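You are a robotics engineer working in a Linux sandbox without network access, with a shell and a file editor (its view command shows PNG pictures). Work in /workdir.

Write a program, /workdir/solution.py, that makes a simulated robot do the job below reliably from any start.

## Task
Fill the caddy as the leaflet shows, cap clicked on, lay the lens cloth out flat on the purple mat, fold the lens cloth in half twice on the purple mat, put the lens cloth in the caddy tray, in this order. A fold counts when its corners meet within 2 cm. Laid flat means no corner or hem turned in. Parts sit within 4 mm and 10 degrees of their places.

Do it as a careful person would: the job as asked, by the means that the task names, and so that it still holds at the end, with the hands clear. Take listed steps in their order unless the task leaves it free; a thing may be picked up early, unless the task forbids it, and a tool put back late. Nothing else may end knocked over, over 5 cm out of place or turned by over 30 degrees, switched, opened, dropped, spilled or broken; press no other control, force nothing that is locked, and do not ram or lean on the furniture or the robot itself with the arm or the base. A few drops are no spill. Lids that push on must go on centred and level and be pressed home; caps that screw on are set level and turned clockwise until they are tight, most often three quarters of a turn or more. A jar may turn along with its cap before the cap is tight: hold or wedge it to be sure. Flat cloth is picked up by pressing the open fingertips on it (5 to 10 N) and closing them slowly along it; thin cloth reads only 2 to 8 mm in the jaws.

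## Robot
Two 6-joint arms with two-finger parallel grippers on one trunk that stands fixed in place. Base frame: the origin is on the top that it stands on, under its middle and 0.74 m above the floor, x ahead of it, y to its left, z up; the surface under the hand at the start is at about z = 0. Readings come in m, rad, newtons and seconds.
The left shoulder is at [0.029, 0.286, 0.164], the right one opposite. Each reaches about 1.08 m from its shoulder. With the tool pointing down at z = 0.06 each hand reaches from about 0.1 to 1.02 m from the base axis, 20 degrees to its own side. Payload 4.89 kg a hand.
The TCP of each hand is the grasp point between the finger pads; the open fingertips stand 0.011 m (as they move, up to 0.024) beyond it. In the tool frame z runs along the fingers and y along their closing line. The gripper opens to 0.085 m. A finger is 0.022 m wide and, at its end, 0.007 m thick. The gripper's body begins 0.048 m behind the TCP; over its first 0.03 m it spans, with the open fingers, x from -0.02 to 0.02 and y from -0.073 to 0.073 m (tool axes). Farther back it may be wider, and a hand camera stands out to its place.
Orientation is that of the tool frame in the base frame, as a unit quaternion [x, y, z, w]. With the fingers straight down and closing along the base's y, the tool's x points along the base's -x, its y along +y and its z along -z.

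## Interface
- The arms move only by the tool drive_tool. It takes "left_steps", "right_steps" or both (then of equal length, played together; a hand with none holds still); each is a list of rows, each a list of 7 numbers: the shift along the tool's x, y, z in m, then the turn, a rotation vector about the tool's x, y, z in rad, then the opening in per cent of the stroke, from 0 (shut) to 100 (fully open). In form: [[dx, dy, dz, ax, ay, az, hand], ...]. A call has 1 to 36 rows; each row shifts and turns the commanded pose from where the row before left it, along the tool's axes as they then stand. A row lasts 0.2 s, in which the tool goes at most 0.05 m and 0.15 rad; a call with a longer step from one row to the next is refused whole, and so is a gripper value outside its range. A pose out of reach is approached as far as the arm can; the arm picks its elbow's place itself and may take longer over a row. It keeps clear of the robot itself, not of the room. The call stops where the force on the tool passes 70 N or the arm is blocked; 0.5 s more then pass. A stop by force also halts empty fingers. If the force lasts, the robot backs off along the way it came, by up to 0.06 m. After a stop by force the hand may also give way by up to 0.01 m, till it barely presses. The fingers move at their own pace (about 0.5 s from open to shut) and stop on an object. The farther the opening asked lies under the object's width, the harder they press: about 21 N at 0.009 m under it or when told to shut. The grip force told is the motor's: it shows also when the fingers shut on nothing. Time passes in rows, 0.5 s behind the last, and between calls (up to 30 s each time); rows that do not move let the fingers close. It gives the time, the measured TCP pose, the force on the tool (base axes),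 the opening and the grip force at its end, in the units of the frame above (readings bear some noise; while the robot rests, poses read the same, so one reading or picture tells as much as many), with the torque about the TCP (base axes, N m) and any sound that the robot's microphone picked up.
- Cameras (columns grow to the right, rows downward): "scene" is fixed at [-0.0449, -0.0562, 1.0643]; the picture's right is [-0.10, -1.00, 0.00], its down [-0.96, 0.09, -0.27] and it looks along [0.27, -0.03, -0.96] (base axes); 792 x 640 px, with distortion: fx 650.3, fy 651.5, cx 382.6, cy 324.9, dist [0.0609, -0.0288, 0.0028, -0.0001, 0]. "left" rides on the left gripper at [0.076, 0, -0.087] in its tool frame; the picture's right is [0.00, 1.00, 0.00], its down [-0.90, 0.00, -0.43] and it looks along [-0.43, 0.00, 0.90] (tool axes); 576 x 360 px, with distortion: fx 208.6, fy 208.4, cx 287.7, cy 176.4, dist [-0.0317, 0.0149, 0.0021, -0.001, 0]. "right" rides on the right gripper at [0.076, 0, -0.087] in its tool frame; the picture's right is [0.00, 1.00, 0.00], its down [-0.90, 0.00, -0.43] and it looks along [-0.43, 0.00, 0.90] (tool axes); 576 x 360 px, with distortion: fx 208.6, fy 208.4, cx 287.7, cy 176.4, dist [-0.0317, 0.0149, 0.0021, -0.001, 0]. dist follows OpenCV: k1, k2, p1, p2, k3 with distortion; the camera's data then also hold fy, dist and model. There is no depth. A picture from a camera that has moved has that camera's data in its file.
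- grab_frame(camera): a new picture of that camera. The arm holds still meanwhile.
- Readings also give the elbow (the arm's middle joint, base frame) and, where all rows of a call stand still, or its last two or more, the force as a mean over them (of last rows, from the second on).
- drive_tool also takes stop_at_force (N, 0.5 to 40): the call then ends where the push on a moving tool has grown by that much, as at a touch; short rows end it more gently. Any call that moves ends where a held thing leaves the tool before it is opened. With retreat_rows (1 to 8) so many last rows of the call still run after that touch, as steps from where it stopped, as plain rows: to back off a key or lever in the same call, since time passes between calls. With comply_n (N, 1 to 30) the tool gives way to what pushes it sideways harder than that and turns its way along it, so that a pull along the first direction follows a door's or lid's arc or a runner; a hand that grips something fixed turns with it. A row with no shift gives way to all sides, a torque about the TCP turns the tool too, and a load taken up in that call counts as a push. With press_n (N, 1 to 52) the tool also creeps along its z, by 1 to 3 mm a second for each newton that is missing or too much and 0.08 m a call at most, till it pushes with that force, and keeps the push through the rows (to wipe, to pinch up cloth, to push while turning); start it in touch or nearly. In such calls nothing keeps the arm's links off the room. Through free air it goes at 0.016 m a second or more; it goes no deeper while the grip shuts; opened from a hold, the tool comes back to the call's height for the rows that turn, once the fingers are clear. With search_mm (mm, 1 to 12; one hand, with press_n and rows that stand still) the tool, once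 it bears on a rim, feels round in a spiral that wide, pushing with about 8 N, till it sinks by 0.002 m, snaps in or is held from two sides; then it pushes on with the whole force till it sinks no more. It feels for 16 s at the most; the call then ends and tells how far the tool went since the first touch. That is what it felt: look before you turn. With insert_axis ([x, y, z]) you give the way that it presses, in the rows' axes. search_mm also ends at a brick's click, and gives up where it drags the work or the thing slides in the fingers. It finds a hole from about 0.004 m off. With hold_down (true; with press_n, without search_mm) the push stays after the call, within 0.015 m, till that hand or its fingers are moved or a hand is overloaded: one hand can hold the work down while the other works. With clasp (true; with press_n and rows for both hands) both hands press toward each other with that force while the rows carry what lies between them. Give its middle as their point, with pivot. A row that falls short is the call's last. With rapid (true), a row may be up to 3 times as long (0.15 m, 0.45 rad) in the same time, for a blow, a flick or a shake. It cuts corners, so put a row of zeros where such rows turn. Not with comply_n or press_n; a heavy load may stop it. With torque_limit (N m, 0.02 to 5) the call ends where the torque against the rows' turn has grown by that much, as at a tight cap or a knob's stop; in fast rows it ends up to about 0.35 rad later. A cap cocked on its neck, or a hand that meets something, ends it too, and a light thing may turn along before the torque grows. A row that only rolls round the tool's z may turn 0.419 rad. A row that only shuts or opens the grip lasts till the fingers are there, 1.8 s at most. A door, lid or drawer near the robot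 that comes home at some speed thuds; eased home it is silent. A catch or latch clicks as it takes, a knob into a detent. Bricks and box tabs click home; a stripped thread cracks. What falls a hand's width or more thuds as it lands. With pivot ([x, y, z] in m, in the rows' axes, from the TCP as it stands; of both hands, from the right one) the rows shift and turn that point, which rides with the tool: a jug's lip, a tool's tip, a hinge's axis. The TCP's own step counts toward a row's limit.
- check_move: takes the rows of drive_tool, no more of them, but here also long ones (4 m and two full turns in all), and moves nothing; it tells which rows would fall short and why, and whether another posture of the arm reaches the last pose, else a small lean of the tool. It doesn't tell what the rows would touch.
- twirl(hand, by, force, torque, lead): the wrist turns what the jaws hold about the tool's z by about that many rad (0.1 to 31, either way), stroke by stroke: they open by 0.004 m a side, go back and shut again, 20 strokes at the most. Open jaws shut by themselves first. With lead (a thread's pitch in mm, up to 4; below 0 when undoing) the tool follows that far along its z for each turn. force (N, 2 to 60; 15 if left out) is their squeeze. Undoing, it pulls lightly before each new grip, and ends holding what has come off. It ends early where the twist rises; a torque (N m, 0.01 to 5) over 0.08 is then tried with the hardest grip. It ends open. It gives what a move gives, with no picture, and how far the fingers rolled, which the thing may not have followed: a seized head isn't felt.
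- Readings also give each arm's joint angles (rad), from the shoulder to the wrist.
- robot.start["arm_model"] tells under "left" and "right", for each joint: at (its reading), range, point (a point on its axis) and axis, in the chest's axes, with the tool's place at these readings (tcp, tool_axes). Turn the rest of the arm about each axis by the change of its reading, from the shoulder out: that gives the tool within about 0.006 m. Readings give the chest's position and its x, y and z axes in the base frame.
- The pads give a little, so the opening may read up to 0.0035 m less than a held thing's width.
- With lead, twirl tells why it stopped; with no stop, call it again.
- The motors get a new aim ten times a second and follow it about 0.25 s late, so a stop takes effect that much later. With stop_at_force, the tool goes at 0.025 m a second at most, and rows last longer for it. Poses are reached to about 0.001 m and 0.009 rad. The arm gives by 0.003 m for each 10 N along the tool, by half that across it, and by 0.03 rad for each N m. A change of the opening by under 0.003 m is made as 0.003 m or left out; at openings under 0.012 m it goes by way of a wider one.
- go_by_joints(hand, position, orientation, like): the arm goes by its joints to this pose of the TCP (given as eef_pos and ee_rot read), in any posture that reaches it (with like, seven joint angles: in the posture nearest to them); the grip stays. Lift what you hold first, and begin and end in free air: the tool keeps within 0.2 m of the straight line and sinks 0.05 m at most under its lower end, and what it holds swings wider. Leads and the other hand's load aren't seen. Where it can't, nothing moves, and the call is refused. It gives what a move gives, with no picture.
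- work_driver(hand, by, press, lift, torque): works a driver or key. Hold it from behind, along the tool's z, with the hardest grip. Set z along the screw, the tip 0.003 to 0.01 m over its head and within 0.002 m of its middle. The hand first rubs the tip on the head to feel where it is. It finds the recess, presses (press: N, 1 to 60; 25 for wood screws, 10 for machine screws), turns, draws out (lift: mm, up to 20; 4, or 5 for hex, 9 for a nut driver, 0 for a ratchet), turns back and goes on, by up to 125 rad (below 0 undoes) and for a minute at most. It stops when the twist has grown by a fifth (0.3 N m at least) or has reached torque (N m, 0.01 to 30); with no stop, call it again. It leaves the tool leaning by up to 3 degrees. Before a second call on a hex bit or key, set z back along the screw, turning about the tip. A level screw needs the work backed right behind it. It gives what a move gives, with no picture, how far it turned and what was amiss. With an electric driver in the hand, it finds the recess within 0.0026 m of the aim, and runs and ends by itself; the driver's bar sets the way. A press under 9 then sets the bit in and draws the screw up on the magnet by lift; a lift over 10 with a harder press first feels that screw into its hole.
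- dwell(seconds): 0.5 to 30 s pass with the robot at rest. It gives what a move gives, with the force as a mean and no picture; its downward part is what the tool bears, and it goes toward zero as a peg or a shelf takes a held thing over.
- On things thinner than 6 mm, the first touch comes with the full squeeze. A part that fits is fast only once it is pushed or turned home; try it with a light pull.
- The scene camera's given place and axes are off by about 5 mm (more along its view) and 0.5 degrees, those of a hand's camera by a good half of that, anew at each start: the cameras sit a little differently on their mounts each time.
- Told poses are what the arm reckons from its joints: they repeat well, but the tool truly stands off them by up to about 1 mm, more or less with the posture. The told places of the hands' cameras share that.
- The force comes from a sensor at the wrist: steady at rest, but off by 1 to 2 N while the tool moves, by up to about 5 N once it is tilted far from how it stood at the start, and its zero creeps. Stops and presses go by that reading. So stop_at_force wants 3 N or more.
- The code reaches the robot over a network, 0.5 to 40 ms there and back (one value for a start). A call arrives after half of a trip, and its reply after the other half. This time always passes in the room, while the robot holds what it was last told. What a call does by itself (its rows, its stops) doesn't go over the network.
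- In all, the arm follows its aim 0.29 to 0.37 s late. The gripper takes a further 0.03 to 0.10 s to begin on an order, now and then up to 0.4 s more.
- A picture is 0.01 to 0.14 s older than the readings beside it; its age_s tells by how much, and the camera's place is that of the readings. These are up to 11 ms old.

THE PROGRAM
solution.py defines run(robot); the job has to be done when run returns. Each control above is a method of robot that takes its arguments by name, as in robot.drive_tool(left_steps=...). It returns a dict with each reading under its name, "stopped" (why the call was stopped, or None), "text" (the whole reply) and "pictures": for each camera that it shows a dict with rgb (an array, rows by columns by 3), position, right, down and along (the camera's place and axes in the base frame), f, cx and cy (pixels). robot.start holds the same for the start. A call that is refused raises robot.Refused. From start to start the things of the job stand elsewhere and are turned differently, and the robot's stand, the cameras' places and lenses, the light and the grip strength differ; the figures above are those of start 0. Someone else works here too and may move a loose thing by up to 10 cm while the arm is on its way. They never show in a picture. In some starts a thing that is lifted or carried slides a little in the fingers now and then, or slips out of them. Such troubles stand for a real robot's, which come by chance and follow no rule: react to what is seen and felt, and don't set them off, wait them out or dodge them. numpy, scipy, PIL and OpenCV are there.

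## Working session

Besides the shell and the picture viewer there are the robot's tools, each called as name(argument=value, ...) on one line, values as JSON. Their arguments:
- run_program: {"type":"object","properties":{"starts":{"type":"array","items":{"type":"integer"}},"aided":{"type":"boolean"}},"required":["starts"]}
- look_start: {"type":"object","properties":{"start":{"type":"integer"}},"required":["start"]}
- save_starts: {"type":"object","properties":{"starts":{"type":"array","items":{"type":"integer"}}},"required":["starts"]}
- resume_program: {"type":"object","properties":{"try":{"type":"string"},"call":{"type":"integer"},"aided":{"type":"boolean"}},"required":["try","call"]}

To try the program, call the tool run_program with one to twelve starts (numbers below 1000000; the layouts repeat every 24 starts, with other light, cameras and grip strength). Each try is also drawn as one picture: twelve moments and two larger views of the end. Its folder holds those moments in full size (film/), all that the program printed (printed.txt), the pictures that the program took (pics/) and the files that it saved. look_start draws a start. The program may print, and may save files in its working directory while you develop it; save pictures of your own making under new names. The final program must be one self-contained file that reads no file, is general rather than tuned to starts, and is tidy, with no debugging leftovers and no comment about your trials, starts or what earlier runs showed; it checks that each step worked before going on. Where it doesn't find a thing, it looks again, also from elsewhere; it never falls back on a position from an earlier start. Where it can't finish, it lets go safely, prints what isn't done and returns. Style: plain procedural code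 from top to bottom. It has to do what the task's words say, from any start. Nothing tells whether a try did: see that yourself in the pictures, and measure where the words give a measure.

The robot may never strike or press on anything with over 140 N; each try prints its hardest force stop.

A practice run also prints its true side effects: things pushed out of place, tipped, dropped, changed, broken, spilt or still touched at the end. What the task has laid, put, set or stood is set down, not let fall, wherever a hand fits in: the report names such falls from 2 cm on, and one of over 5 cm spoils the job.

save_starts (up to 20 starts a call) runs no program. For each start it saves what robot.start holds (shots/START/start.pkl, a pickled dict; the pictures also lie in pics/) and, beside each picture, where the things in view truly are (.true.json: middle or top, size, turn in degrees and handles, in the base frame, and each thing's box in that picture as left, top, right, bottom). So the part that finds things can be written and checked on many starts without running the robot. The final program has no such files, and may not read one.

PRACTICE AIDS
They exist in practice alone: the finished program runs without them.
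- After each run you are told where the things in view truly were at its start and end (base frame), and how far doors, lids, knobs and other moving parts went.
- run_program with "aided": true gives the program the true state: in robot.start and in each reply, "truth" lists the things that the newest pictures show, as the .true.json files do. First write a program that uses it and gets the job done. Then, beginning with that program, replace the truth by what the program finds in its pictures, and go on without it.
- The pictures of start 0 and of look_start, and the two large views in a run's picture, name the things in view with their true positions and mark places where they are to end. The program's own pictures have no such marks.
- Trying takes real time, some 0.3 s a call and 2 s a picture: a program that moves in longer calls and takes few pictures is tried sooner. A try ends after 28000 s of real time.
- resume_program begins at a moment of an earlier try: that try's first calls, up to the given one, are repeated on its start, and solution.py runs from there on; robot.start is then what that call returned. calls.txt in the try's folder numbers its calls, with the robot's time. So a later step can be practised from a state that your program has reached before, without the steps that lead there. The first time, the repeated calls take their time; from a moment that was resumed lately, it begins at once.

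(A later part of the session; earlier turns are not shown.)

```bash
cd /workdir && cat src/motion.py src/cam.py
```

```text
from itertools import product

import cv2
import numpy as np
from scipy import ndimage
from scipy.optimize import least_squares
from scipy.spatial.transform import Rotation

HANDS = ("left", "right")
OTHER = {"left": "right", "right": "left"}
SIDE = {"left": 1.0, "right": -1.0}
STROKE = 0.085
ARM_OFFSET = 0.134      # the tool stands this far beside the plane of the arm
ARM_GAP = 0.09          # the middles of the two wrists' links need this much room
ROLL_RANGE = 2.98
DOWN = np.diag([-1.0, 1.0, -1.0])

S = {}                  # the robot, its last readings and what is known of the room


class Trouble(Exception):
    """A step could not be done."""


# ---------------------------------------------------------------- geometry

def unit(v):
    v = np.asarray(v, float)
    return v / max(np.linalg.norm(v), 1e-12)


def wrap(a):
    return (a + np.pi) % (2 * np.pi) - np.pi


def way(angle):
    return np.array([np.cos(angle), np.sin(angle)])


def angle_of(v):
    return float(np.arctan2(v[1], v[0]))


def across(v):
    return np.array([-v[1], v[0]])


def at(xy, z):
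    return np.array([xy[0], xy[1], z], float)


def dist(a, b):
    return float(np.linalg.norm(np.asarray(a, float) - np.asarray(b, float)))


def pose(p, heading, lean=(0.0, 0.0)):
    """A tool pose: place, the way the hand camera faces, and the way the fingers lean (rad)."""
    return np.array([p[0], p[1], p[2], heading, lean[0], lean[1]], float)


def axes_of(q):
    tilt = Rotation.from_rotvec([q[5], -q[4], 0.0])
    return (tilt * Rotation.from_rotvec([0.0, 0.0, q[3]])).as_matrix() @ DOWN


def arm_bearing(hand, p):
    d = np.asarray(p[:2]) - S["base"][hand]
    return angle_of(d) + SIDE[hand] * np.arcsin(min(1.0, ARM_OFFSET / np.linalg.norm(d)))


def unwound(hand, q):
    """The same pose, its heading within the half turn either side of the arm's bearing."""
    q = np.array(q, float)
    bearing = arm_bearing(hand, q[:3] - 0.242 * axes_of(q)[:, 2])
    q[3] = bearing + wrap(q[3] - bearing)
    return q


def roll_of(hand, q):
    return wrap(q[3] - arm_bearing(hand, q[:3] - 0.242 * axes_of(q)[:, 2]))


def wrist_points(hand, q):
    """Points along the hand and the links of its wrist."""
    along = axes_of(q)[:, 2]
    centre = q[:3] - 0.242 * along
    normal = at(across(way(arm_bearing(hand, centre))), 0.0)
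    knuckle = centre + 0.1 * unit(np.cross(normal, along))
    chain = [q[:3] - 0.06 * along, centre, knuckle, knuckle + 0.127 * SIDE[hand] * normal]
    return np.vstack([np.linspace(a, b, 8) for a, b in zip(chain, chain[1:])])


def wrist_gap(goals):
    left, right = (wrist_points(h, goals[h]) for h in HANDS)
    return np.linalg.norm(left[:, None] - right, axis=-1).min()


# ---------------------------------------------------------------- readings and moves

def note(reply):
    S["last"] = {**S.get("last", {}), **reply}
    S["snapped"] = S.get("snapped", False) or "snap" in reply["text"].partition("heard:")[2]
    return reply


def tool_frame(hand):
    r = S["last"]
    return np.array(r[hand + "_eef_pos"]), Rotation.from_quat(r[hand + "_ee_rot"]).as_matrix()


def here(hand):
    p, m = tool_frame(hand)
    z = m[:, 2]
    lean = unit(z[:2]) * np.arccos(np.clip(-z[2], -1, 1))
    level = Rotation.from_rotvec([-lean[1], lean[0], 0.0]).as_matrix() @ m
    return unwound(hand, pose(p, angle_of(-level[:, 0]), lean))


def width(hand):
    return S["last"][hand + "_gripper_width"]


def force(hand):
    return np.array(S["last"][hand + "_force"], float)


def rows_between(hand, poses, openings):
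    p, m = tool_frame(hand)
    rows = []
    for q, opening in zip(poses, openings):
        n = axes_of(q)
        turn = Rotation.from_matrix(m.T @ n).as_rotvec()
        grip = float(np.clip(100 * opening / STROKE, 0, 100))
        rows.append([float(v) for v in (*(m.T @ (q[:3] - p)), *turn, grip)])
        p, m = q[:3], n
    return rows


def leg_rows(a, b, step):
    turn = np.hypot(b[3] - a[3], dist(a[4:], b[4:]))
    return max(1, int(np.ceil(max(dist(a[:3], b[:3]) / step, turn / min(0.14, step * 6)))))


def drive(routes, step=0.045, grip=None, hold=0, **options):
    """Lead the hands along their lists of poses, leg by leg together, and then stand for some rows."""
    tracks = {h: [here(h)] for h in routes}
    for leg in zip(*routes.values()):
        goals = {h: unwound(h, q) for h, q in zip(routes, leg)}
        n = max(leg_rows(tracks[h][-1], goals[h], step) for h in routes)
        for h in routes:
            tracks[h] += list(np.linspace(tracks[h][-1], goals[h], n + 1)[1:])
    tracks = {h: t[1:] + [t[-1]] * hold for h, t in tracks.items()}
    for h in routes:
        if grip is not None:
            S["grip"][h] = grip[h] if isinstance(grip, dict) else grip
    total = len(next(iter(tracks.values())))
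    reply = None
    for i in range(0, total, 36):
        steps = {h + "_steps": rows_between(h, t[i:i + 36], [S["grip"][h]] * 36) for h, t in tracks.items()}
        reply = note(S["robot"].drive_tool(**steps, **options))
        if reply["stopped"]:
            break
    return reply


def go(hand, *poses, **options):
    return drive({hand: list(poses)}, **options)


def still(hands, openings, **options):
    """Rows that stand still while the fingers follow the openings."""
    steps = {}
    for h in hands:
        own = openings[h] if isinstance(openings, dict) else openings
        steps[h + "_steps"] = [[0.0] * 6 + [float(np.clip(100 * o / STROKE, 0, 100))] for o in own]
        S["grip"][h] = own[-1]
    return note(S["robot"].drive_tool(**steps, **options))


def shifted(hand, d):
    q = here(hand)
    q[:3] += d
    return q


def at_height(q, z):
    q = np.array(q, float)
    q[2] = z
    return q


def shortfall(routes):
    """What the robot says against these routes, or an empty text."""
    steps = {}
    for h, poses in routes.items():
        track = [here(h)]
        for q in poses:
            track += list(np.linspace(track[-1], unwound(h, q), 1 + min(3, 36 // len(poses)))[1:])
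        steps[h + "_steps"] = rows_between(h, track[1:], [S["grip"][h]] * 36)
    text = S["robot"].check_move(**steps)["text"]
    return text if "fall short" in text else ""


def begin(robot):
    S.clear()
    S["robot"] = robot
    note(robot.start)
    S["base"] = {h: np.array([0.06, 0.42 * SIDE[h]]) for h in HANDS}
    S["mount"] = {h: np.zeros(6) for h in HANDS}
    S["gain"], S["parts"], S["feet"], S["done"], S["missed"] = {}, {}, {}, [], []
    S["grip"] = {h: STROKE if width(h) > 0.08 else (0.0 if width(h) < 0.012 else width(h)) for h in HANDS}


def detour(hand, a, b):
    """Poses from a to b that pass in front of the pole and round the arm's own base."""
    a, b = unwound(hand, a), unwound(hand, b)
    for middle, radius in ((S["base"][hand], 0.3), (np.zeros(2), 0.12)):
        run = b[:2] - a[:2]
        t = (middle - a[:2]) @ run / max(run @ run, 1e-9)
        if 0.1 < t < 0.9 and dist(a[:2] + t * run, middle) < radius - 0.01 and np.linalg.norm(run) > 0.1:
            bearings = [angle_of(q[:2] - middle) for q in (a, b)]
            via = (a + b) / 2
            via[:2] = middle + way(np.mean(bearings)) * np.clip(np.mean([dist(q[:2], middle) for q in (a, b)]), radius + 0.04, 0.42)
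            via[3] += wrap((roll_of(hand, a) + roll_of(hand, b)) / 2 - roll_of(hand, via))
            return detour(hand, a, via) + detour(hand, via, b)
    return [b]


def route_to(hand, goal, height):
    """Up to the height, across, and down to the goal."""
    start = here(hand)
    first, last = at_height(start, max(start[2], height)), at_height(goal, max(goal[2], height))
    if dist(start[:2], goal[:2]) < 0.01:
        return [last, goal] if abs(wrap(start[3] - goal[3])) > 0.1 else [goal]
    return [first] * bool(first[2] > start[2] + 0.01) + detour(hand, first, last) + [goal] * bool(last[2] > goal[2])


def travel(hand, goal, height=0.15, **options):
    return go(hand, *route_to(hand, goal, height), **options)


def park(hand):
    """Swing the arm out to its own side, as far as there is room, to leave the table to the other one."""
    goal = pose([-0.1, 0.92 * SIDE[hand], 0.42], 2.1 * SIDE[hand])
    if "mat" not in S or SIDE[hand] * (goal[1] - S["mat"][1]) > 1.05:
        goal = pose([0.48, 0.45 * SIDE[hand], 0.42], 0.2 * SIDE[hand])
    if dist(here(hand)[:3], goal[:3]) > 0.02:
        travel(hand, goal, 0.3, step=0.049)


def in_reach(hand, xy):
    base = S["base"][hand]
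    run = np.asarray(xy[:2]) - base
    past_pole = np.clip(-base @ run / (run @ run), 0, 1)
    return (0.29 < np.linalg.norm(run) < 0.87 and dist(xy[:2], S["base"][OTHER[hand]]) > 0.15
            and np.linalg.norm(base + past_pole * run) > 0.045)



# ---------------------------------------------------------------- cameras

def lens(pic):
    k = np.array([[pic["f"], 0, pic["cx"]], [0, pic.get("fy", pic["f"]), pic["cy"]], [0, 0, 1.0]])
    return k, np.asarray(pic.get("dist", np.zeros(5)), float)


def camera_axes(pic):
    return np.array([pic["right"], pic["down"], pic["along"]], float)


def project(pic, points):
    """Pixels of points in the base frame; far outside the picture for what the camera cannot see."""
    k, (k1, k2, p1, p2, k3) = lens(pic)
    c = (np.asarray(points, float) - pic["position"]) @ camera_axes(pic).T
    depth = np.maximum(c[..., 2], 1e-6)
    x, y = c[..., 0] / depth, c[..., 1] / depth
    r2 = np.minimum(x * x + y * y, 4.0)
    radial = 1 + r2 * (k1 + r2 * (k2 + r2 * k3))
    u = k[0, 0] * (x * radial + 2 * p1 * x * y + p2 * (r2 + 2 * x * x)) + k[0, 2]
    v = k[1, 1] * (y * radial + p1 * (r2 + 2 * y * y) + 2 * p2 * x * y) + k[1, 2]
    return np.where((r2 < 4.0)[..., None], np.stack([u, v], -1), -1e4)


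def rays(pic, pixels):
    k, d = lens(pic)
    pixels = np.asarray(pixels, float).reshape(-1, 1, 2)
    n = cv2.undistortPoints(pixels, k, d).reshape(-1, 2) if len(pixels) else np.zeros((0, 2))
    return np.c_[n, np.ones(len(n))] @ camera_axes(pic)


def sample(image, pixels, outside=0.0):
    uv = np.asarray(pixels, np.float32)
    return cv2.remap(image, uv[..., 0], uv[..., 1], cv2.INTER_LINEAR, borderValue=(outside,) * 4)


def plan_grid(middle, half, cell):
    xs = np.arange(-half[0], half[0], cell) + middle[0]
    ys = np.arange(-half[1], half[1], cell) + middle[1]
    return np.stack(np.meshgrid(xs, ys, indexing="ij"), -1)


def from_above(pic, image, grid, z):
    """The image as it falls on the level z, at the places of the grid."""
    return sample(image, project(pic, np.dstack([grid, np.full(grid.shape[:2], z)])))
```

```bash
cd /workdir && cat src/see.py src/room.py src/find.py
```

```text
def remounted(pic, mount):
    """The picture with its camera's place and axes corrected by a shift and a turn in the camera's axes."""
    axes = camera_axes(pic)
    right, down, along = Rotation.from_rotvec(mount[3:]).as_matrix().T @ axes
    return {**pic, "position": np.asarray(pic["position"]) + mount[:3] @ axes,
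            "right": right, "down": down, "along": along}


def in_sight(pixels):
    """Which pixels of a hand camera lie in the picture and beside the open fingers."""
    u, v = np.abs(pixels[..., 0] - 288), pixels[..., 1]
    limit = np.where(u < 50, 280, 194 + 0.5 * np.maximum(0, u - 100))
    return (u < 284) & (v > 3) & (v < limit)


# ---------------------------------------------------------------- colours

def channels(pic, blur=0.8):
    return cv2.split(cv2.GaussianBlur(pic["rgb"] * pic.get("gain", np.ones(3, np.float32)), (0, 0), blur) + 4)


def grey_gain(pic):
    """The gain of each channel that makes the bare table grey."""
    c = pic["rgb"][:200].reshape(-1, 3).astype(np.float32) + 1
    pale = (c.max(1) < 1.5 * c.min(1)) & (c[:, 1] > 0.97 * np.sqrt(c[:, 0] * c[:, 2])) & (c[:, 1] > 70)
    return np.median(c[pale, 1:2] / c[pale], axis=0) if pale.any() else np.ones(3, np.float32)


def purple(pic):
    r, g, b = channels(pic)
    return ((g < 0.9 * np.sqrt(r * b)) & (b > 1.05 * r) & (r > 0.88 * g) & (g > 35)).astype(np.float32)


def teal(pic):
    r, g, b = channels(pic)
    return ((r < 0.75 * g) & (b > 0.9 * g) & (b < 1.3 * g) & (g > 30)).astype(np.float32)


def yellow(pic):
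    r, g, b = channels(pic)
    return ((b < 0.48 * np.minimum(r, 1.15 * g)) & (g > 35) & (g > 0.76 * r)).astype(np.float32)


def green(pic):
    r, g, b = channels(pic, 0.6)
    return np.clip((g / np.maximum(r, b) - 1.06) / 0.2, 0, 1) * (g > 30)


def blue(pic):
    """Blue, but for the blend that shows where the caddy meets the mat."""
    r, g, b = channels(pic, 0.6)
    blend = ndimage.maximum_filter(purple(pic), 5) * ndimage.maximum_filter(teal(pic), 5) * (b < 2 * r)
    return np.clip((b / r - 1.16) / 0.4, 0, 1) * (g > r + 0.12 * (b - r)) * (g < r + 0.65 * (b - r)) * (b > 30) * (1 - blend)


def largest(mask):
    labels, count = ndimage.label(mask)
    return labels == 1 + np.argmax(np.bincount(labels.ravel())[1:]) if count else mask


def outline_of(mask, grid):
    contours = cv2.findContours(mask.astype(np.uint8), cv2.RETR_EXTERNAL, cv2.CHAIN_APPROX_NONE)[0]
    c = max(contours, key=len)[:, 0]
    return grid[c[:, 1], c[:, 0]]


# ---------------------------------------------------------------- fitting edges

def placed(place, points):
    """Points given in a thing's own axes, in the base frame; place is x, y and turn."""
    u = way(place[2])
    points = np.asarray(points, float)
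    return place[:2] + points[..., :1] * u + points[..., 1:2] * across(u)


def within(place, size, points, margin=0.0):
    """Whether the points lie inside the rectangle at this place, by at least the margin."""
    own = placed(np.array([0, 0, -place[2]]), np.asarray(points) - place[:2])
    return np.all(np.abs(own) < np.asarray(size) / 2 - margin, axis=-1)


def box_edge(middle, size, margin, gap):
    """Points on a rectangle's sides, with their outward normals."""
    points, normals = [], []
    for axis in (0, 1):
        run = np.arange(margin - size[1 - axis] / 2, size[1 - axis] / 2 - margin + 1e-9, gap)
        for sign in (-1, 1):
            n = np.eye(2)[axis] * sign
            points.append(middle + n * size[axis] / 2 + run[:, None] * np.eye(2)[1 - axis])
            normals.append(np.tile(n, (len(run), 1)))
    return np.vstack(points), np.vstack(normals)


def ring_edge(middle, diameter):
    normals = way(np.linspace(0, 2 * np.pi, 24, endpoint=False)).T
    return middle + normals * diameter / 2, normals


def edge_pixels(pic, image, points, normals, z, reach):
    """Where the image falls most steeply along each normal, and whether that is a clear edge."""
    steps = np.linspace(-reach, reach, 41)
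    line = points[:, None] + steps[:, None] * normals[:, None]
    level = np.broadcast_to(np.reshape(z, (-1, 1)), line.shape[:2])
    pixels = project(pic, np.dstack([line, level]))
    fall = -ndimage.gaussian_filter1d(sample(image, pixels), 1.5, axis=1, order=1, mode="nearest")
    peak = fall.max(1)
    weight = np.maximum(fall - 0.6 * peak[:, None], 0) * (np.abs(np.arange(41) - fall.argmax(1)[:, None]) < 8)
    offset = (weight @ steps) / np.maximum(weight.sum(1), 1e-9)
    seen = in_sight(pixels).all(1)
    clear = seen & (np.abs(offset) < 0.8 * reach) & (peak > 0.3 * np.percentile(np.append(peak[seen], 0), 75))
    return project(pic, np.c_[points + offset[:, None] * normals, level[:, 0]]), clear


def edge_misses(pic, pixels, points, normals, z):
    """How far, in pixels, the seen edge lies from the model's."""
    r = rays(pic, pixels)
    depth = (z - pic["position"][2]) / r[:, 2]
    hits = pic["position"][:2] + r[:, :2] * depth[:, None]
    return ((hits - points) * normals).sum(1) * pic["f"] / depth
# ---------------------------------------------------------------- the mat and the caddy

MAT_TOP = 0.002


def mat_edge(mat):
    """The mat's border; mat is x, y, turn, length and width."""
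    points, normals = box_edge(np.zeros(2), np.ones(2), 0.06, 0.04)
    return placed(mat[:3], points * mat[3:5]), placed(mat[:3] * [0, 0, 1], normals)


def rough_box(pic, mask, z):
    """Middle, turn and sides of the rectangle round the largest patch of a colour, or None."""
    grid = plan_grid((0.35, -0.2), (0.4, 0.7), 0.004)
    patch = largest(ndimage.binary_opening(from_above(pic, mask, grid, z) > 0.5, iterations=2))
    if patch.sum() * 0.004 ** 2 < 0.01:
        return None
    middle, size, turn = cv2.minAreaRect(outline_of(patch, grid).astype(np.float32))
    quarters = int(np.round(turn / 90))
    return np.array([*middle, np.radians(turn - 90 * quarters), *(size[::-1] if quarters % 2 else size)])


def calibrate(views, mat):
    """Fit the mat and the mounts of both hand cameras to the mat's border in all the views."""
    def parts(x):
        return x[:5], dict(zip(HANDS, x[5:].reshape(2, 6)))

    def misses(x):
        mat, mounts = parts(x)
        points, normals = mat_edge(mat)
        out = [edge_misses(remounted(pic, mounts[hand]), pixels[ok], points[ok], normals[ok], z[ok]) / 0.4
               for (hand, pic), (pixels, ok, z) in zip(views, found)]
        return np.concatenate(out + [x[5:] / np.tile([0.004] * 3 + [0.006] * 3, 2)])

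    x = np.concatenate([mat, S["mount"]["left"], S["mount"]["right"]])
    for reach in (0.02, 0.009, 0.006):
        mat, mounts = parts(x)
        points, normals = mat_edge(mat)
        found = []
        for hand, raw in views:
            pic = remounted(raw, mounts[hand])
            r, g, b = channels(pic, 0.6)
            z = np.where(((pic["position"][:2] - points) * normals).sum(1) > 0, 0.0, MAT_TOP)
            found.append((*edge_pixels(pic, 0.35 * r + 0.65 * b - 1.1 * g, points, normals, z, reach), z))
        fit = least_squares(misses, x, loss="cauchy", x_scale=0.001)
        x = fit.x
    S["mat"], S["mount"] = parts(x)
    return float(np.median(np.abs(fit.fun)) * 0.4)


CADDY_SIZE = np.array([0.251, 0.195])
CADDY_TOP = 0.02
TRAY = np.array([-0.0275, 0.0])
TRAY_SIDE = 0.183
SEATS = {"brush": np.array([0.094, -0.002]), "tube": np.array([0.094, -0.075]), "bottle": np.array([0.094, 0.075])}


def fit_place(pic, place, edges, reaches):
    """Move a flat model till its edges lie on the picture's; gives the place and the share of edges that fit.

    Each edge is an image that falls outward across it, points, normals, and its heights
    where it faces the camera and where it faces away."""
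    for reach in reaches:
        found = []
        for image, points, normals, facing_z, away_z in edges:
            outward = placed(place * [0, 0, 1], normals)
            z = np.where(((pic["position"][:2] - placed(place, points)) * outward).sum(1) > 0, facing_z, away_z)
            pixels, ok = edge_pixels(pic, image, placed(place, points), outward, z, reach)
            found.append((pixels[ok], points[ok], outward[ok], z[ok]))
        pixels, points, outward, z = (np.concatenate(part) for part in zip(*found))
        if len(z) < 12:
            return place, 0.0
        start = place

        def misses(x):
            return np.append(edge_misses(pic, pixels, placed(x, points), outward, z), (x - start) * [20, 20, 2])

        place = least_squares(misses, start, loss="cauchy", f_scale=0.5, x_scale=0.001).x
    return place, float(np.mean(np.abs(misses(place)[:-3]) < 1.2))


def fit_caddy(pic, place):
    """The caddy's place from its border, its tray and the rims of its empty holes."""
    r, g, b = channels(pic, 0.6)
    border = [(ndimage.grey_closing(g - r, 7), *box_edge(np.zeros(2), CADDY_SIZE, 0.015, 0.008), 0.0, CADDY_TOP)]
    place = fit_place(pic, place, border, (0.008, 0.005))[0]
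    rims = {"tube": ring_edge(SEATS["tube"], 0.0232), "bottle": ring_edge(SEATS["bottle"], 0.0314),
            "brush": box_edge(SEATS["brush"], np.array([0.016, 0.104]), 0.004, 0.004),
            "tray": box_edge(TRAY, np.full(2, TRAY_SIDE), 0.008, 0.006)}
    inner = [(-np.log(g), *rim, CADDY_TOP, CADDY_TOP) for name, rim in rims.items() if name not in S["done"]]
    return fit_place(pic, place, border + inner, (0.0035, 0.0025))


def find_caddy(pic, least=0.6):
    """Note the caddy's place if the picture shows at least this share of it in its own colour."""
    cell, mask, covered = 0.003, teal(pic), yellow(pic)
    grid = plan_grid((0.35, -0.2), (0.4, 0.7), 0.01)
    middle = grid[largest(from_above(pic, mask, grid, CADDY_TOP) > 0.5)]
    best, place = least, None
    for turn in np.arange(-0.6, 0.61, 0.05) if len(middle) else []:
        grid = placed(np.append(middle.mean(0), turn), plan_grid((0.0, 0.0), (0.24, 0.24), cell))
        pixels = project(pic, np.dstack([grid, np.full(grid.shape[:2], CADDY_TOP)]))
        votes = sample(1.3 * mask + 0.3 * covered - 0.3, pixels) * in_sight(pixels)
        share = ndimage.uniform_filter(votes, np.round(CADDY_SIZE / cell).astype(int), mode="constant")
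        if share.max() > best:
            best, place = share.max(), np.append(grid.reshape(-1, 2)[share.argmax()], turn)
    if place is None:
        return False
    place, fitting = fit_caddy(pic, place)
    log("caddy", np.round(place, 4), "%.2f %.2f" % (best, fitting))
    if fitting > 0.6:
        S["caddy"] = place
    return fitting > 0.6


def raw_picture(hand):
    pic = S["robot"].grab_frame(camera=hand)["pictures"][hand]
    if hand not in S["gain"]:
        S["gain"][hand] = grey_gain(pic)
    return {**pic, "gain": S["gain"][hand]}


def look(hand):
    return remounted(raw_picture(hand), S["mount"][hand])


def on_mat(dx, dy):
    return placed(S["mat"][:3], [dx, dy])


def over_mat(points, margin=0.0):
    return within(S["mat"][:3], S["mat"][3:5], points, margin)


def over_tray(points, margin=0.0):
    return within(np.append(placed(S["caddy"], TRAY), S["caddy"][2]), TRAY_SIDE, points, margin)


def find_mat():
    """Find the mat and the caddy, and calibrate both hand cameras on the mat."""
    park("left")
    for x, y in ((0.36, -0.12), (0.4, -0.4), (0.36, 0.15), (0.46, -0.2)):
        travel("right", pose([x, y, 0.4], 0.0), 0.3)
        first = raw_picture("right")
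        mat = rough_box(first, purple(first), MAT_TOP)
        if mat is not None and min(mat[3:]) > 0.3:
            break
    else:
        raise Trouble("the purple mat was not found")
    S["mat"] = mat
    views = [("right", first)]
    for dx, dy, z, heading in ((0.0, -0.02, 0.28, -1.57), (0.12, -0.12, 0.12, 0.0), (0.12, 0.14, 0.12, 1.57), (0.0, 0.0, 0.28, 1.57)):
        travel("right", pose([*on_mat(dx, dy), z], heading), 0.12)
        views.append(("right", raw_picture("right")))
    if calibrate(views, mat) > 0.5:
        raise Trouble("the mat's border does not fit the pictures")
    S["views"] = views
    if not any(find_caddy(remounted(raw, S["mount"]["right"])) for _, raw in views):
        search_caddy()


def search_caddy():
    for dx, dy in ((0.0, -0.25), (0.05, -0.15), (0.05, -0.35)):
        travel("right", pose([*on_mat(dx, dy), 0.36], 0.0), 0.2)
        if find_caddy(look("right")):
            return
    raise Trouble("the caddy was not found")
# ---------------------------------------------------------------- finding the parts

# radius, height, and for the upright parts their coloured bands (colour, from z, to z)
PARTS = {
    "brush": {"radius": 0.0065, "height": 0.013, "grasp": 0.027},
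    "tube": {"radius": 0.011, "height": 0.072, "grasp": 0.066, "bands": [(green, 0.005, 0.021), (green, 0.053, 0.063)]},
    "bottle": {"radius": 0.015, "height": 0.099, "grasp": 0.07, "bands": [(blue, 0.051, 0.063)]},
    "cap": {"radius": 0.011, "height": 0.025, "grasp": 0.028, "bands": [(blue, 0.002, 0.025)]},
}


def upright_sightings(pic, name, foot=0.0):
    """Places where a patch of the picture has the colour and the size of the part's band."""
    radius, found = PARTS[name]["radius"], []
    for colour, low, high in PARTS[name]["bands"]:
        weight = colour(pic)
        labels, count = ndimage.label(weight > 0)
        patches = np.arange(1, count + 1)
        weight *= weight > 0.35 * np.append(0, ndimage.maximum(weight, labels, patches))[labels]
        areas = ndimage.sum(weight, labels, patches)
        middles = np.reshape(ndimage.center_of_mass(weight, labels, patches), (-1, 2))[:, ::-1]
        keep = (areas > 6) & in_sight(middles)
        for area, ray in zip(areas[keep], rays(pic, middles[keep])):
            if ray[2] > -0.2:
                continue
            depth = (foot + (low + high) / 2 - pic["position"][2]) / ray[2]
            slant = unit(ray)
            face = 2 * radius * (high - low) * np.linalg.norm(slant[:2])
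            xy = pic["position"][:2] + ray[:2] * depth
            if high < PARTS[name]["height"]:
                xy += 0.95 * radius * unit(ray[:2])
            else:
                face -= np.pi * radius ** 2 * slant[2]
            size = area / (face * (pic["f"] / depth) ** 2 * np.linalg.norm(ray))
            if 0.4 < size < 1.7:
                found.append(np.array([*xy, size]))
    return found


def brush_sightings(pic, middle, half, foot=0.0):
    """Places and turns of a dark bar with a tan tip."""
    cell = 0.002
    grid = plan_grid(middle, half, cell)
    pixels = project(pic, np.dstack([grid, np.full(grid.shape[:2], foot + 0.008)]))
    r, g, b = (sample(c, pixels, 1.0) for c in channels(pic, 0.6))
    seen = in_sight(pixels)
    bright = ndimage.maximum_filter(cv2.blur(np.maximum(g, b), (3, 3)), 15)
    dark = seen * np.clip((0.62 - np.maximum.reduce([r, g, b]) / bright) / 0.15, 0, 1)
    tan = seen * np.clip((r / g - 1.05) / 0.09, 0, 1) * np.clip((g / b - 1.02) / 0.06, 0, 1) * (g < 1.6 * b)
    cells = np.argwhere((cv2.blur(dark, (3, 3)) > 0.7) & (ndimage.maximum_filter(tan, 45) > 0.5))
    turns = np.radians(np.arange(0, 360, 6))

    def mean_of(image, alongs, acrosses):
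        spots = np.array([[placed(np.array([0, 0, turn]), [s, t]) for s in alongs for t in acrosses] for turn in turns])
        index = cells[:, None, None] + np.round(spots / cell).astype(int) + 32
        return np.pad(image, 32)[index[..., 0], index[..., 1]].mean(-1)

    handle, tip = np.linspace(-0.047, 0.019, 7), (0.036, 0.041, 0.046)
    score = (0.7 * (mean_of(dark, handle, (-0.003, 0.003)) - mean_of(dark, handle[::2], (-0.017, 0.017)) / 2
                    - mean_of(dark, (-0.058, 0.028), (0.0,)) / 2)
             + 0.3 * (mean_of(tan, tip, (-0.003, 0.003)) - mean_of(tan, tip, (-0.015, 0.015)) / 2))
    found = []
    for i in sorted(np.flatnonzero(score.max(1) > 0.8), key=lambda i: -score[i].max()):
        if all(dist(grid[tuple(cells[i])], other[:2]) > 0.04 for other in found):
            found.append(np.array([*grid[tuple(cells[i])], turns[score[i].argmax()], score[i].max()]))
    return found


def fit_brush(pic, place, foot=0.0):
    """The brush's place from the edges of its dark handle."""
    points, normals = box_edge(np.array([-0.014, 0.0]), np.array([0.072, 0.013]), 0.003, 0.002)
    ferrule = normals[:, 0] > 0.5
    edge = (-channels(pic, 0.6)[1], points, normals, foot + np.where(ferrule, 0.013, 0.002), foot + np.where(ferrule, 0.013, 0.011))
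    return fit_place(pic, place, [edge], (0.005, 0.003))


def sightings(pic, name, middle, half, foot=0.0):
    if name == "brush":
        return brush_sightings(pic, middle, half, foot)
    return [s for s in upright_sightings(pic, name, foot) if np.all(np.abs(s[:2] - middle) < half)]


def sight_near(pic, name, xy, within, foot=0.0):
    """The part's place in the picture, if it is within that distance of xy."""
    seen = [s for s in sightings(pic, name, xy, (within + 0.07,) * 2, foot) if dist(s[:2], xy) < within]
    if not seen:
        return None
    nearest = min(seen, key=lambda s: dist(s[:2], xy))
    if name == "brush":
        place, share = fit_brush(pic, nearest[:3], foot)
        return place if share > 0.35 else None
    return np.array([*np.mean([s[:2] for s in seen if dist(s[:2], nearest[:2]) < 0.006], axis=0), 0.0])


def agreed_place(name, views):
    """The place at which the most views show the part, if at least two do."""
    best, place = 1.0, None
    for guess in (s for view in views for s in view):
        alike = [min(view, key=lambda s: dist(s[:2], guess[:2])) for view in views if view]
        alike = [s for s in alike if dist(s[:2], guess[:2]) < 0.009]
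        support = sum(min(s[-1], 1.0) for s in alike)
        if len(alike) > 1 and support > best:
            best, place = support, np.array([*np.mean([s[:2] for s in alike], axis=0), guess[2] * (name == "brush")])
    return place


def cloth_cells(pic, z=0.015, cell=0.003):
    """Places in plan that the picture shows covered by the cloth."""
    grid = plan_grid((0.25, -0.1), (0.5, 0.65), cell)
    return grid[largest(from_above(pic, yellow(pic), grid, z) > 0.5)]


def survey_stands():
    """Poses to look from: first across the table beside the mat, then down on the cloth, then from the other sides."""
    for dx, dy, heading in ((0.17, 0.04, 1.57), (0.02, 0.04, 1.57), (-0.12, 0.1, 1.75)):
        yield pose([*on_mat(dx, dy), 0.25], heading, 0.4 * way(heading))
    if len(S["cloth"]):
        middle = S["cloth"].mean(0)
        for heading, shift in ((2.6, (0.05, 0.0)), (1.6, (0.07, 0.03)), (2.0, (0.09, -0.02))):
            yield pose([*(middle + shift), 0.2], heading)
    for dx, dy, heading in ((0.1, 0.18, 1.0), (0.1, 0.3, -1.57), (-0.1, 0.3, -1.57), (0.05, 0.0, 0.0), (0.0, -0.05, -1.57)):
        yield pose([*on_mat(dx, dy), 0.25], heading, 0.3 * way(heading))


def survey(names):
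    """Look over the table, from more places if need be, till the parts are found; gives those that are not."""
    park("left")
    views, missing, S["cloth"] = {name: [] for name in names}, list(names), []
    for count, stand in enumerate(survey_stands()):
        if count >= 3 and shortfall({"right": route_to("right", stand, 0.2)}):
            continue
        travel("right", stand, 0.2, grip=STROKE)
        pic = look("right")
        if count == 2:
            S["cloth"] = cloth_cells(pic)
        for name in missing:
            views[name].append([s for s in sightings(pic, name, on_mat(-0.05, 0.0), (0.38, 0.46))
                                if all(dist(s[:2], seat_of(done)[:2]) > 0.04 for done in S["done"])])
        if count >= 2:
            found = {name: agreed_place(name, views[name]) for name in missing}
            S["parts"].update({name: place for name, place in found.items() if place is not None})
            missing = [name for name, place in found.items() if place is None]
            if not missing:
                break
    return missing
```

```bash
cd /workdir && cat src/parts.py src/dbg.py dev.py
```

```text
# ---------------------------------------------------------------- filling the caddy

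CARRY = 0.19            # a carried part passes over all the others at this height
FLOORS = {"brush": 0.0155, "tube": 0.004, "bottle": 0.004, "cap": 0.0815}


def jaw_opening(name):
    return 2 * PARTS[name]["radius"] + 0.013


def hand_clearance(q, opening, name=None):
    """The least gap in plan between the hand at this pose and the parts other than the named one."""
    half = opening / 2
    # each block of the hand: height of its underside over the TCP, reach back and ahead, half width
    blocks = [(-0.024, -0.012, 0.012, half + 0.012), (0.008, -0.02, 0.02, half + 0.034),
              (0.04, -0.04, 0.04, half + 0.036), (0.068, -0.1, 0.04, 0.04)]
    gap = 0.015
    for other, place in S["parts"].items():
        if other == name:
            continue
        spine = placed(place, [[s, 0.0] for s in (np.linspace(-0.045, 0.045, 7) if other == "brush" else [0.0])])
        s, t = (spine - q[:2]) @ way(q[3]), np.abs((spine - q[:2]) @ across(way(q[3])))
        for under, back, ahead, side in blocks:
            if q[2] + under < PARTS[other]["height"] + 0.003:
                out = np.c_[np.maximum(back - s, s - ahead), t - side]
                apart = np.linalg.norm(np.maximum(out, 0), axis=1) + np.minimum(out.max(1), 0)
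                gap = min(gap, apart.min() - PARTS[other]["radius"])
    return gap


def cloth_under_fingers(q, name):
    """The share of the fingers' landing places that the cloth covers."""
    if q[2] > 0.06 or not len(S["cloth"]):
        return 0.0
    s, t = (S["cloth"] - q[:2]) @ way(q[3]), (S["cloth"] - q[:2]) @ across(way(q[3]))
    return np.sum((np.abs(s) < 0.013) & (np.abs(t) < jaw_opening(name) / 2 + 0.01)) * 0.003 ** 2 / (0.026 * 0.034)


def grasp_pose(name, place, heading, along=0.0):
    return pose([*placed(place, [along, 0.0]), PARTS[name]["grasp"]], heading)


def viewing_pose(name, grasp):
    back = {"brush": 0.0, "cap": -0.02}.get(name, 0.03)
    return pose([*(grasp[:2] - back * way(grasp[3])), 0.14], grasp[3])


def choose_grasp(hand, name):
    """The heading and the point along the part with the most room, among those that the arm can take."""
    place = S["parts"][name]
    if name == "brush":
        options = [(place[2] + turn, along) for turn in (0.0, np.pi) for along in (-0.01, 0.005, -0.025)]
    else:
        options = [(heading, 0.0) for heading in np.radians(np.arange(0, 360, 15))]

    def merit(option):
        q = grasp_pose(name, place, *option)
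        return (hand_clearance(q, jaw_opening(name), name) - 0.03 * cloth_under_fingers(q, name)
                - 0.001 * abs(roll_of(hand, q)) - 0.1 * abs(option[1] + 0.01))

    for option in sorted(options, key=merit, reverse=True):
        q = grasp_pose(name, place, *option)
        if abs(roll_of(hand, q)) < ROLL_RANGE - 0.1 and not shortfall(
                {hand: route_to(hand, viewing_pose(name, q), 0.14) + [at_height(q, 0.14), q, at_height(q, CARRY)]}):
            return option
    return None


def holds(hand, name):
    return abs(width(hand) - 2 * PARTS[name]["radius"]) < 0.004


def hover_over(hand, name):
    """Come over the part and follow it if it has been moved; gives the grasp pose, or None."""
    park(OTHER[hand])
    option = None
    for _ in range(5):
        old, option = S["parts"][name], option or choose_grasp(hand, name)
        if option is None:
            return None
        travel(hand, viewing_pose(name, grasp_pose(name, old, *option)), 0.14, grip=STROKE)
        pic = look(hand)
        place = sight_near(pic, name, old[:2], 0.13, S["feet"].get(name, 0.0))
        debug_part(name, old, place)
        if place is None:
            del S["parts"][name]
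            return None
        S["parts"][name], S["cloth"] = place, cloth_cells(pic)
        q = grasp_pose(name, place, option[0] + place[2] - old[2], option[1])
        if dist(place[:2], old[:2]) > 0.008 or abs(wrap(place[2] - old[2])) > 0.15:
            option = None
        elif cloth_under_fingers(q, name) < 0.1 or (better := choose_grasp(hand, name)) in (option, None):
            return q
        else:
            option = better
    return q if option else None


def take(hand, name):
    """Pick the part up; gives how it sits in the hand (ahead, slid down, turn), or None."""
    q = hover_over(hand, name)
    if q is None:
        return None
    foot = S["feet"].pop(name, 0.0)
    q[2] += foot
    log("clearance %.3f cloth %.2f" % (hand_clearance(q, jaw_opening(name), name), cloth_under_fingers(q, name)))
    go(hand, at_height(q, 0.14), at_height(q, q[2] + 0.015), grip=jaw_opening(name))
    go(hand, q, step=0.01)
    still([hand], [0.0, 0.0])
    say("shut")
    if holds(hand, name):
        place = None if name == "brush" else sight_near(look(hand), name, S["parts"][name][:2], 0.02, foot)
        place = S["parts"][name] if place is None else place
        debug_part(name, S["parts"][name], place)
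        q = here(hand)
        go(hand, at_height(q, q[2] + 0.025), at_height(q, CARRY))
        if holds(hand, name):
            return np.array([(place[:2] - q[:2]) @ way(q[3]), 0.0, np.pi * np.round((place[2] - q[3]) / np.pi)])
    let_go(hand, name)
    return None


def let_go(hand, name):
    still([hand], [jaw_opening(name)] * 2)
    go(hand, shifted(hand, [0, 0, 0.02]), at_height(here(hand), max(0.15, here(hand)[2] + 0.04)))


def pose_for(name, held, place, foot):
    """The hand's pose that puts the part that it holds at this place."""
    heading = place[2] - held[2] * (name == "brush")
    return pose([*(place[:2] - held[0] * way(heading)), foot + PARTS[name]["grasp"] + held[1]], heading)


def slide_in_hand(pic, hand, name, held):
    """How far an upright part has slid down in the fingers since it was taken."""
    q = here(hand)
    axis = q[:2] + held[0] * way(q[3])
    best, slide = 0.004, 0.0
    for drop in np.arange(0.0, 0.02, 0.002) if name != "brush" else []:
        place = sight_near(pic, name, axis, 0.015, q[2] - PARTS[name]["grasp"] - drop)
        if place is not None and dist(place[:2], axis) < best:
            best, slide = dist(place[:2], axis), drop
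    return slide


def set_aside(hand, name, held):
    """Stand the held part on the mat, where both hands reach it."""
    spots = [on_mat(dx, dy) for dy in (0.1, 0.0) for dx in (0.03, 0.12, -0.06)]
    spot = next(s for s in spots if all(dist(s, p[:2]) > 0.08 for n, p in S["parts"].items() if n != name))
    place = np.array([*spot, -np.pi / 2 * SIDE[hand] + held[2] * (name == "brush")])
    q = pose_for(name, held, place, MAT_TOP)
    travel(hand, at_height(q, q[2] + 0.02), CARRY)
    go(hand, at_height(q, q[2] - 0.003), step=0.004, stop_at_force=3.0)
    let_go(hand, name)
    S["parts"][name] = place * [1, 1, name == "brush"]


def seat_of(name):
    turn = S["caddy"][2] - np.pi / 2 * (name == "brush")
    return np.array([*placed(S["caddy"], SEATS["bottle" if name == "cap" else name]), turn])


def view_caddy(turn=0.0):
    """A picture of the row of seats from in front of it, with the caddy's place brought up to date."""
    for _ in range(4):
        old = S["caddy"]
        travel("right", pose([*placed(old, [0.13 + 0.025 * abs(np.sin(turn)), 0.036 * np.sin(turn)]), 0.15], old[2] + turn), CARRY)
        pic = look("right")
        if not find_caddy(pic, 0.25):
            search_caddy()
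        elif dist(old[:2], S["caddy"][:2]) < 0.01:
            return pic
    raise Trouble("the caddy's seats were not found")


def put_in(name, held):
    """Bring the held part over its seat and lower it in; tells whether it went down all the way."""
    rim = FLOORS["bottle"] + PARTS["bottle"]["height"] if name == "cap" else CADDY_TOP
    for _ in range(3):
        pic = view_caddy(-np.pi / 2 - held[2] if name == "brush" else 0.0)
        held[1] = slide_in_hand(pic, "right", name, held)
        log("slide", held)
        q = pose_for(name, held, seat_of(name), FLOORS[name])
        sunk = q[2] + {"brush": 0.003, "cap": 0.016}.get(name, 0.007)
        travel("right", pose_for(name, held, seat_of(name), rim + 0.014), 0.15)
        if not holds("right", name):
            return False
        if not go("right", at_height(q, q[2] - 0.008), step=0.004, stop_at_force=4.0)["stopped"]:
            continue
        say("down")
        touched = here("right")[2]
        if touched > sunk:
            say("search", still(["right"], [0.0] * 3, press_n=8, search_mm=4))
        if here("right")[2] < max(sunk, touched - 0.012):
            if name == "cap":
                still(["right"], [0.0] * 4, press_n=14)
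            return True
    return False


def sits_well(name):
    pic = view_caddy()
    seat = seat_of(name)
    place = sight_near(pic, name, seat[:2], 0.03, FLOORS[name])
    log("sits", name, None if place is None else np.round(1000 * (place - seat)[:2], 1))
    if place is None:
        return False
    S["parts"][name], S["feet"][name] = place, FLOORS[name]
    if name == "brush":
        return dist(place[:2], seat[:2]) < 0.003 and abs(wrap(place[2] - seat[2])) < 0.05
    return dist(place[:2], seat[:2]) < 0.007


def press_cap():
    """Press the cap home with the shut fingertips; tells whether it was heard to snap."""
    top = pose([*seat_of("cap")[:2], FLOORS["cap"] + PARTS["cap"]["height"] + 0.024], S["caddy"][2])
    travel("right", at_height(top, top[2] + 0.02), 0.16, grip=0.0)
    still(["right"], [0.0])
    go("right", at_height(top, top[2] + 0.003), step=0.01)
    for push in (25, 38, 50):
        say("press", still(["right"], [0.0] * 7, press_n=push))
        if S["snapped"]:
            break
    go("right", at_height(top, 0.17))
    return S["snapped"]


def seat_part(name):
    """One attempt to bring the part to its seat; tells whether it sits there."""
    if name not in S["parts"] and survey([name]):
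        draw_out()      # it may lie under the cloth
        if survey([name]):
            raise Trouble(f"the {name} was not found")
    hand = "right" if in_reach("right", S["parts"][name]) else "left"
    held = take(hand, name)
    if held is None:
        return False
    S["snapped"] = False
    if hand == "left" or not put_in(name, held):
        if holds(hand, name):
            set_aside(hand, name, held)
        return False
    let_go(hand, name)
    S["parts"][name], S["feet"][name] = seat_of(name), FLOORS[name]
    S["done"].append(name)
    clicked = name != "cap" or press_cap()
    if not (sits_well(name) and clicked):
        S["done"].remove(name)
    return name in S["done"]


def fill_caddy():
    survey(list(PARTS))
    say("surveyed")
    for name in PARTS:
        if not any(seat_part(name) for _ in range(7)):
            raise Trouble(f"the {name} could not be put in its place")
import time as _time, pickle as _pickle
_T0 = _time.time()
_N = {'brush': 'dust brush', 'tube': 'swab tube', 'bottle': 'mist bottle', 'cap': 'mist bottle cap'}
_TR = {}
def log(*a):
    with open("log.txt", "a") as f: print(*a, file=f)
def T(name):
    return _TR.get(_N.get(name, name))
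def keep(p, cam, tag, truth=None):
    S["n"] = S.get("n", 0) + 1
    _pickle.dump(({**p, "gain": S["gain"].get(cam, np.ones(3, np.float32)), "mount": S["mount"].get(cam)}, truth, {k: v for k, v in S["last"].items() if k not in ("pictures", "truth", "text", "arm_model")}), open("v%03d_%s_%s.pkl" % (S["n"], cam, tag or ""), "wb"))
def snap(cam, tag=None):
    S["tag"] = tag
    return look(cam) if cam != "scene" else S["robot"].grab_frame(camera=cam)["pictures"][cam]
class _Robot:
    def __init__(self, robot):
        self.r = robot; self.start = robot.start; self.Refused = robot.Refused; self.calls = 0
        for t in robot.start.get("truth", []): _TR[t["name"]] = t
    def __getattr__(self, name):
        def call(**k):
            r = getattr(self.r, name)(**k); self.calls += 1
            for t in r.get("truth", []): _TR[t["name"]] = t
            if name == "grab_frame":
                p = r["pictures"][k["camera"]]
                if k["camera"] not in S["gain"] and k["camera"] != "scene": S["gain"][k["camera"]] = grey_gain(p)
                keep(p, k["camera"], S.pop("tag", None) or __import__("sys")._getframe(3).f_code.co_name, r.get("truth"))
            elif name == "check_move":
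                if "fall short" in r["text"]: log("  check:", r["text"][:150].replace("\n", " "))
            else:
                snd = [l for l in r["text"].split("\n") if "sound" in l.lower() or "heard" in l.lower()]
                if snd or (r.get("stopped") and "stop_at_force" not in k): log("  #%d t=%.0f STOP" % (self.calls, r["time_s"]), str(r.get("stopped"))[:160], snd)
            return r
        return call
def restore():
    S.update(_pickle.loads(__import__("base64").b64decode(_STATE))); S["robot"].calls = _CALL0
def say(tag, r=None):
    _pickle.dump({k: v for k, v in S.items() if k not in ("robot", "last", "views", "n", "cloth", "grip")}, open("state_%d.pkl" % S["robot"].calls, "wb"))
    c = T("lens cloth") if S.get("cloth_log") else None
    f = lambda v: " ".join("%.0f" % (1000 * x) for x in v)
    log("[%s] #%d t=%.0f/%.0f" % (tag, S["robot"].calls, S["last"]["time_s"], _time.time() - _T0), " | ".join("%s %s h%.1f w%.1f" % (h[0], f(here(h)[:3]), here(h)[3], 1000 * width(h)) for h in HANDS if abs(here(h)[1]) < 0.85), ((r or {}).get("stopped") or "")[:70],
        ("C " + ", ".join(f(k) for k in c["own_corners"]) + " open %.2f top %.0f" % (c["lies_open"], 1000 * c["top_z"])) if c else "")
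def debug_part(name, old, place):
    t = T(name)
    if t is None or place is None: return log("part", name, old, place)
    h = [k for k in HANDS if abs(here(k)[1]) < 0.85][0]
    u = way(here(h)[3]); e = place[:2] - t["centre"][:2]
    log("part", name, "survey err", np.round(1000 * (old[:2] - t["centre"][:2]), 1), "close err along %.1f across %.1f" % (1000 * e @ u, 1000 * e @ across(u)), "yaw %.1f" % (np.degrees(place[2]) - t["yaw"]) if name == "brush" else "")


class _Enough(Exception): pass
def debug_view(line):
    say("view")
    if line is not None:
        c = corners_of(line); log("   area %.3f" % (area_of(line) / FLAT_AREA), "lacks", [int(round(1000 * v)) for v in lacks_of(c)], "blunt", [int(1000 * bluntness(line, k)) for k in c])
def debug_time():
    if S["last"]["time_s"] > S.get("limit", 1e9): raise _Enough()
def spread_of():
    c = np.array(T("lens cloth")["own_corners"])[:, :2]
    return 1000 * max(dist(a, b) for a in c for b in c)
import pickle,glob,sys,os,json
for _f in ('motion','cam','see','room','find'): exec(open(f'src/{_f}.py').read())
def load(d,tag):
    return pickle.load(open(sorted(glob.glob(f'{d}/v*{tag}*.pkl'))[0],'rb'))
def tr(t,name):
    for x in t or []:
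        if x['name']==name: return x
def runs(p): return sorted(glob.glob(f'runs/{p}_*'),key=lambda f:int(f.split('start')[-1].split('_')[0]))
def show(ims,cols,name='view/a.png'):
    ims=list(ims); H=max(i.shape[0] for i in ims); W=max(i.shape[1] for i in ims)
    out=[]
    for i in ims:
        if i.ndim==2: i=np.dstack([i]*3)
        c=np.zeros((H,W,3),np.uint8); c[:i.shape[0],:i.shape[1]]=np.clip(i,0,255); out.append(c)
    while len(out)%cols: out.append(np.zeros((H,W,3),np.uint8))
    cv2.imwrite(name,np.vstack([np.hstack(out[i:i+cols]) for i in range(0,len(out),cols)])[:,:,::-1])
NM={'brush':'dust brush','tube':'swab tube','bottle':'mist bottle','cap':'mist bottle cap'}
def pics(d,tag=''):
    for f in sorted(glob.glob(f'{d}/v*{tag}*.pkl')):
        p,t,r=pickle.load(open(f,'rb'))
        yield os.path.basename(f)[1:-4],(remounted(p,p['mount']) if p.get('mount') is not None else p),t,r
```

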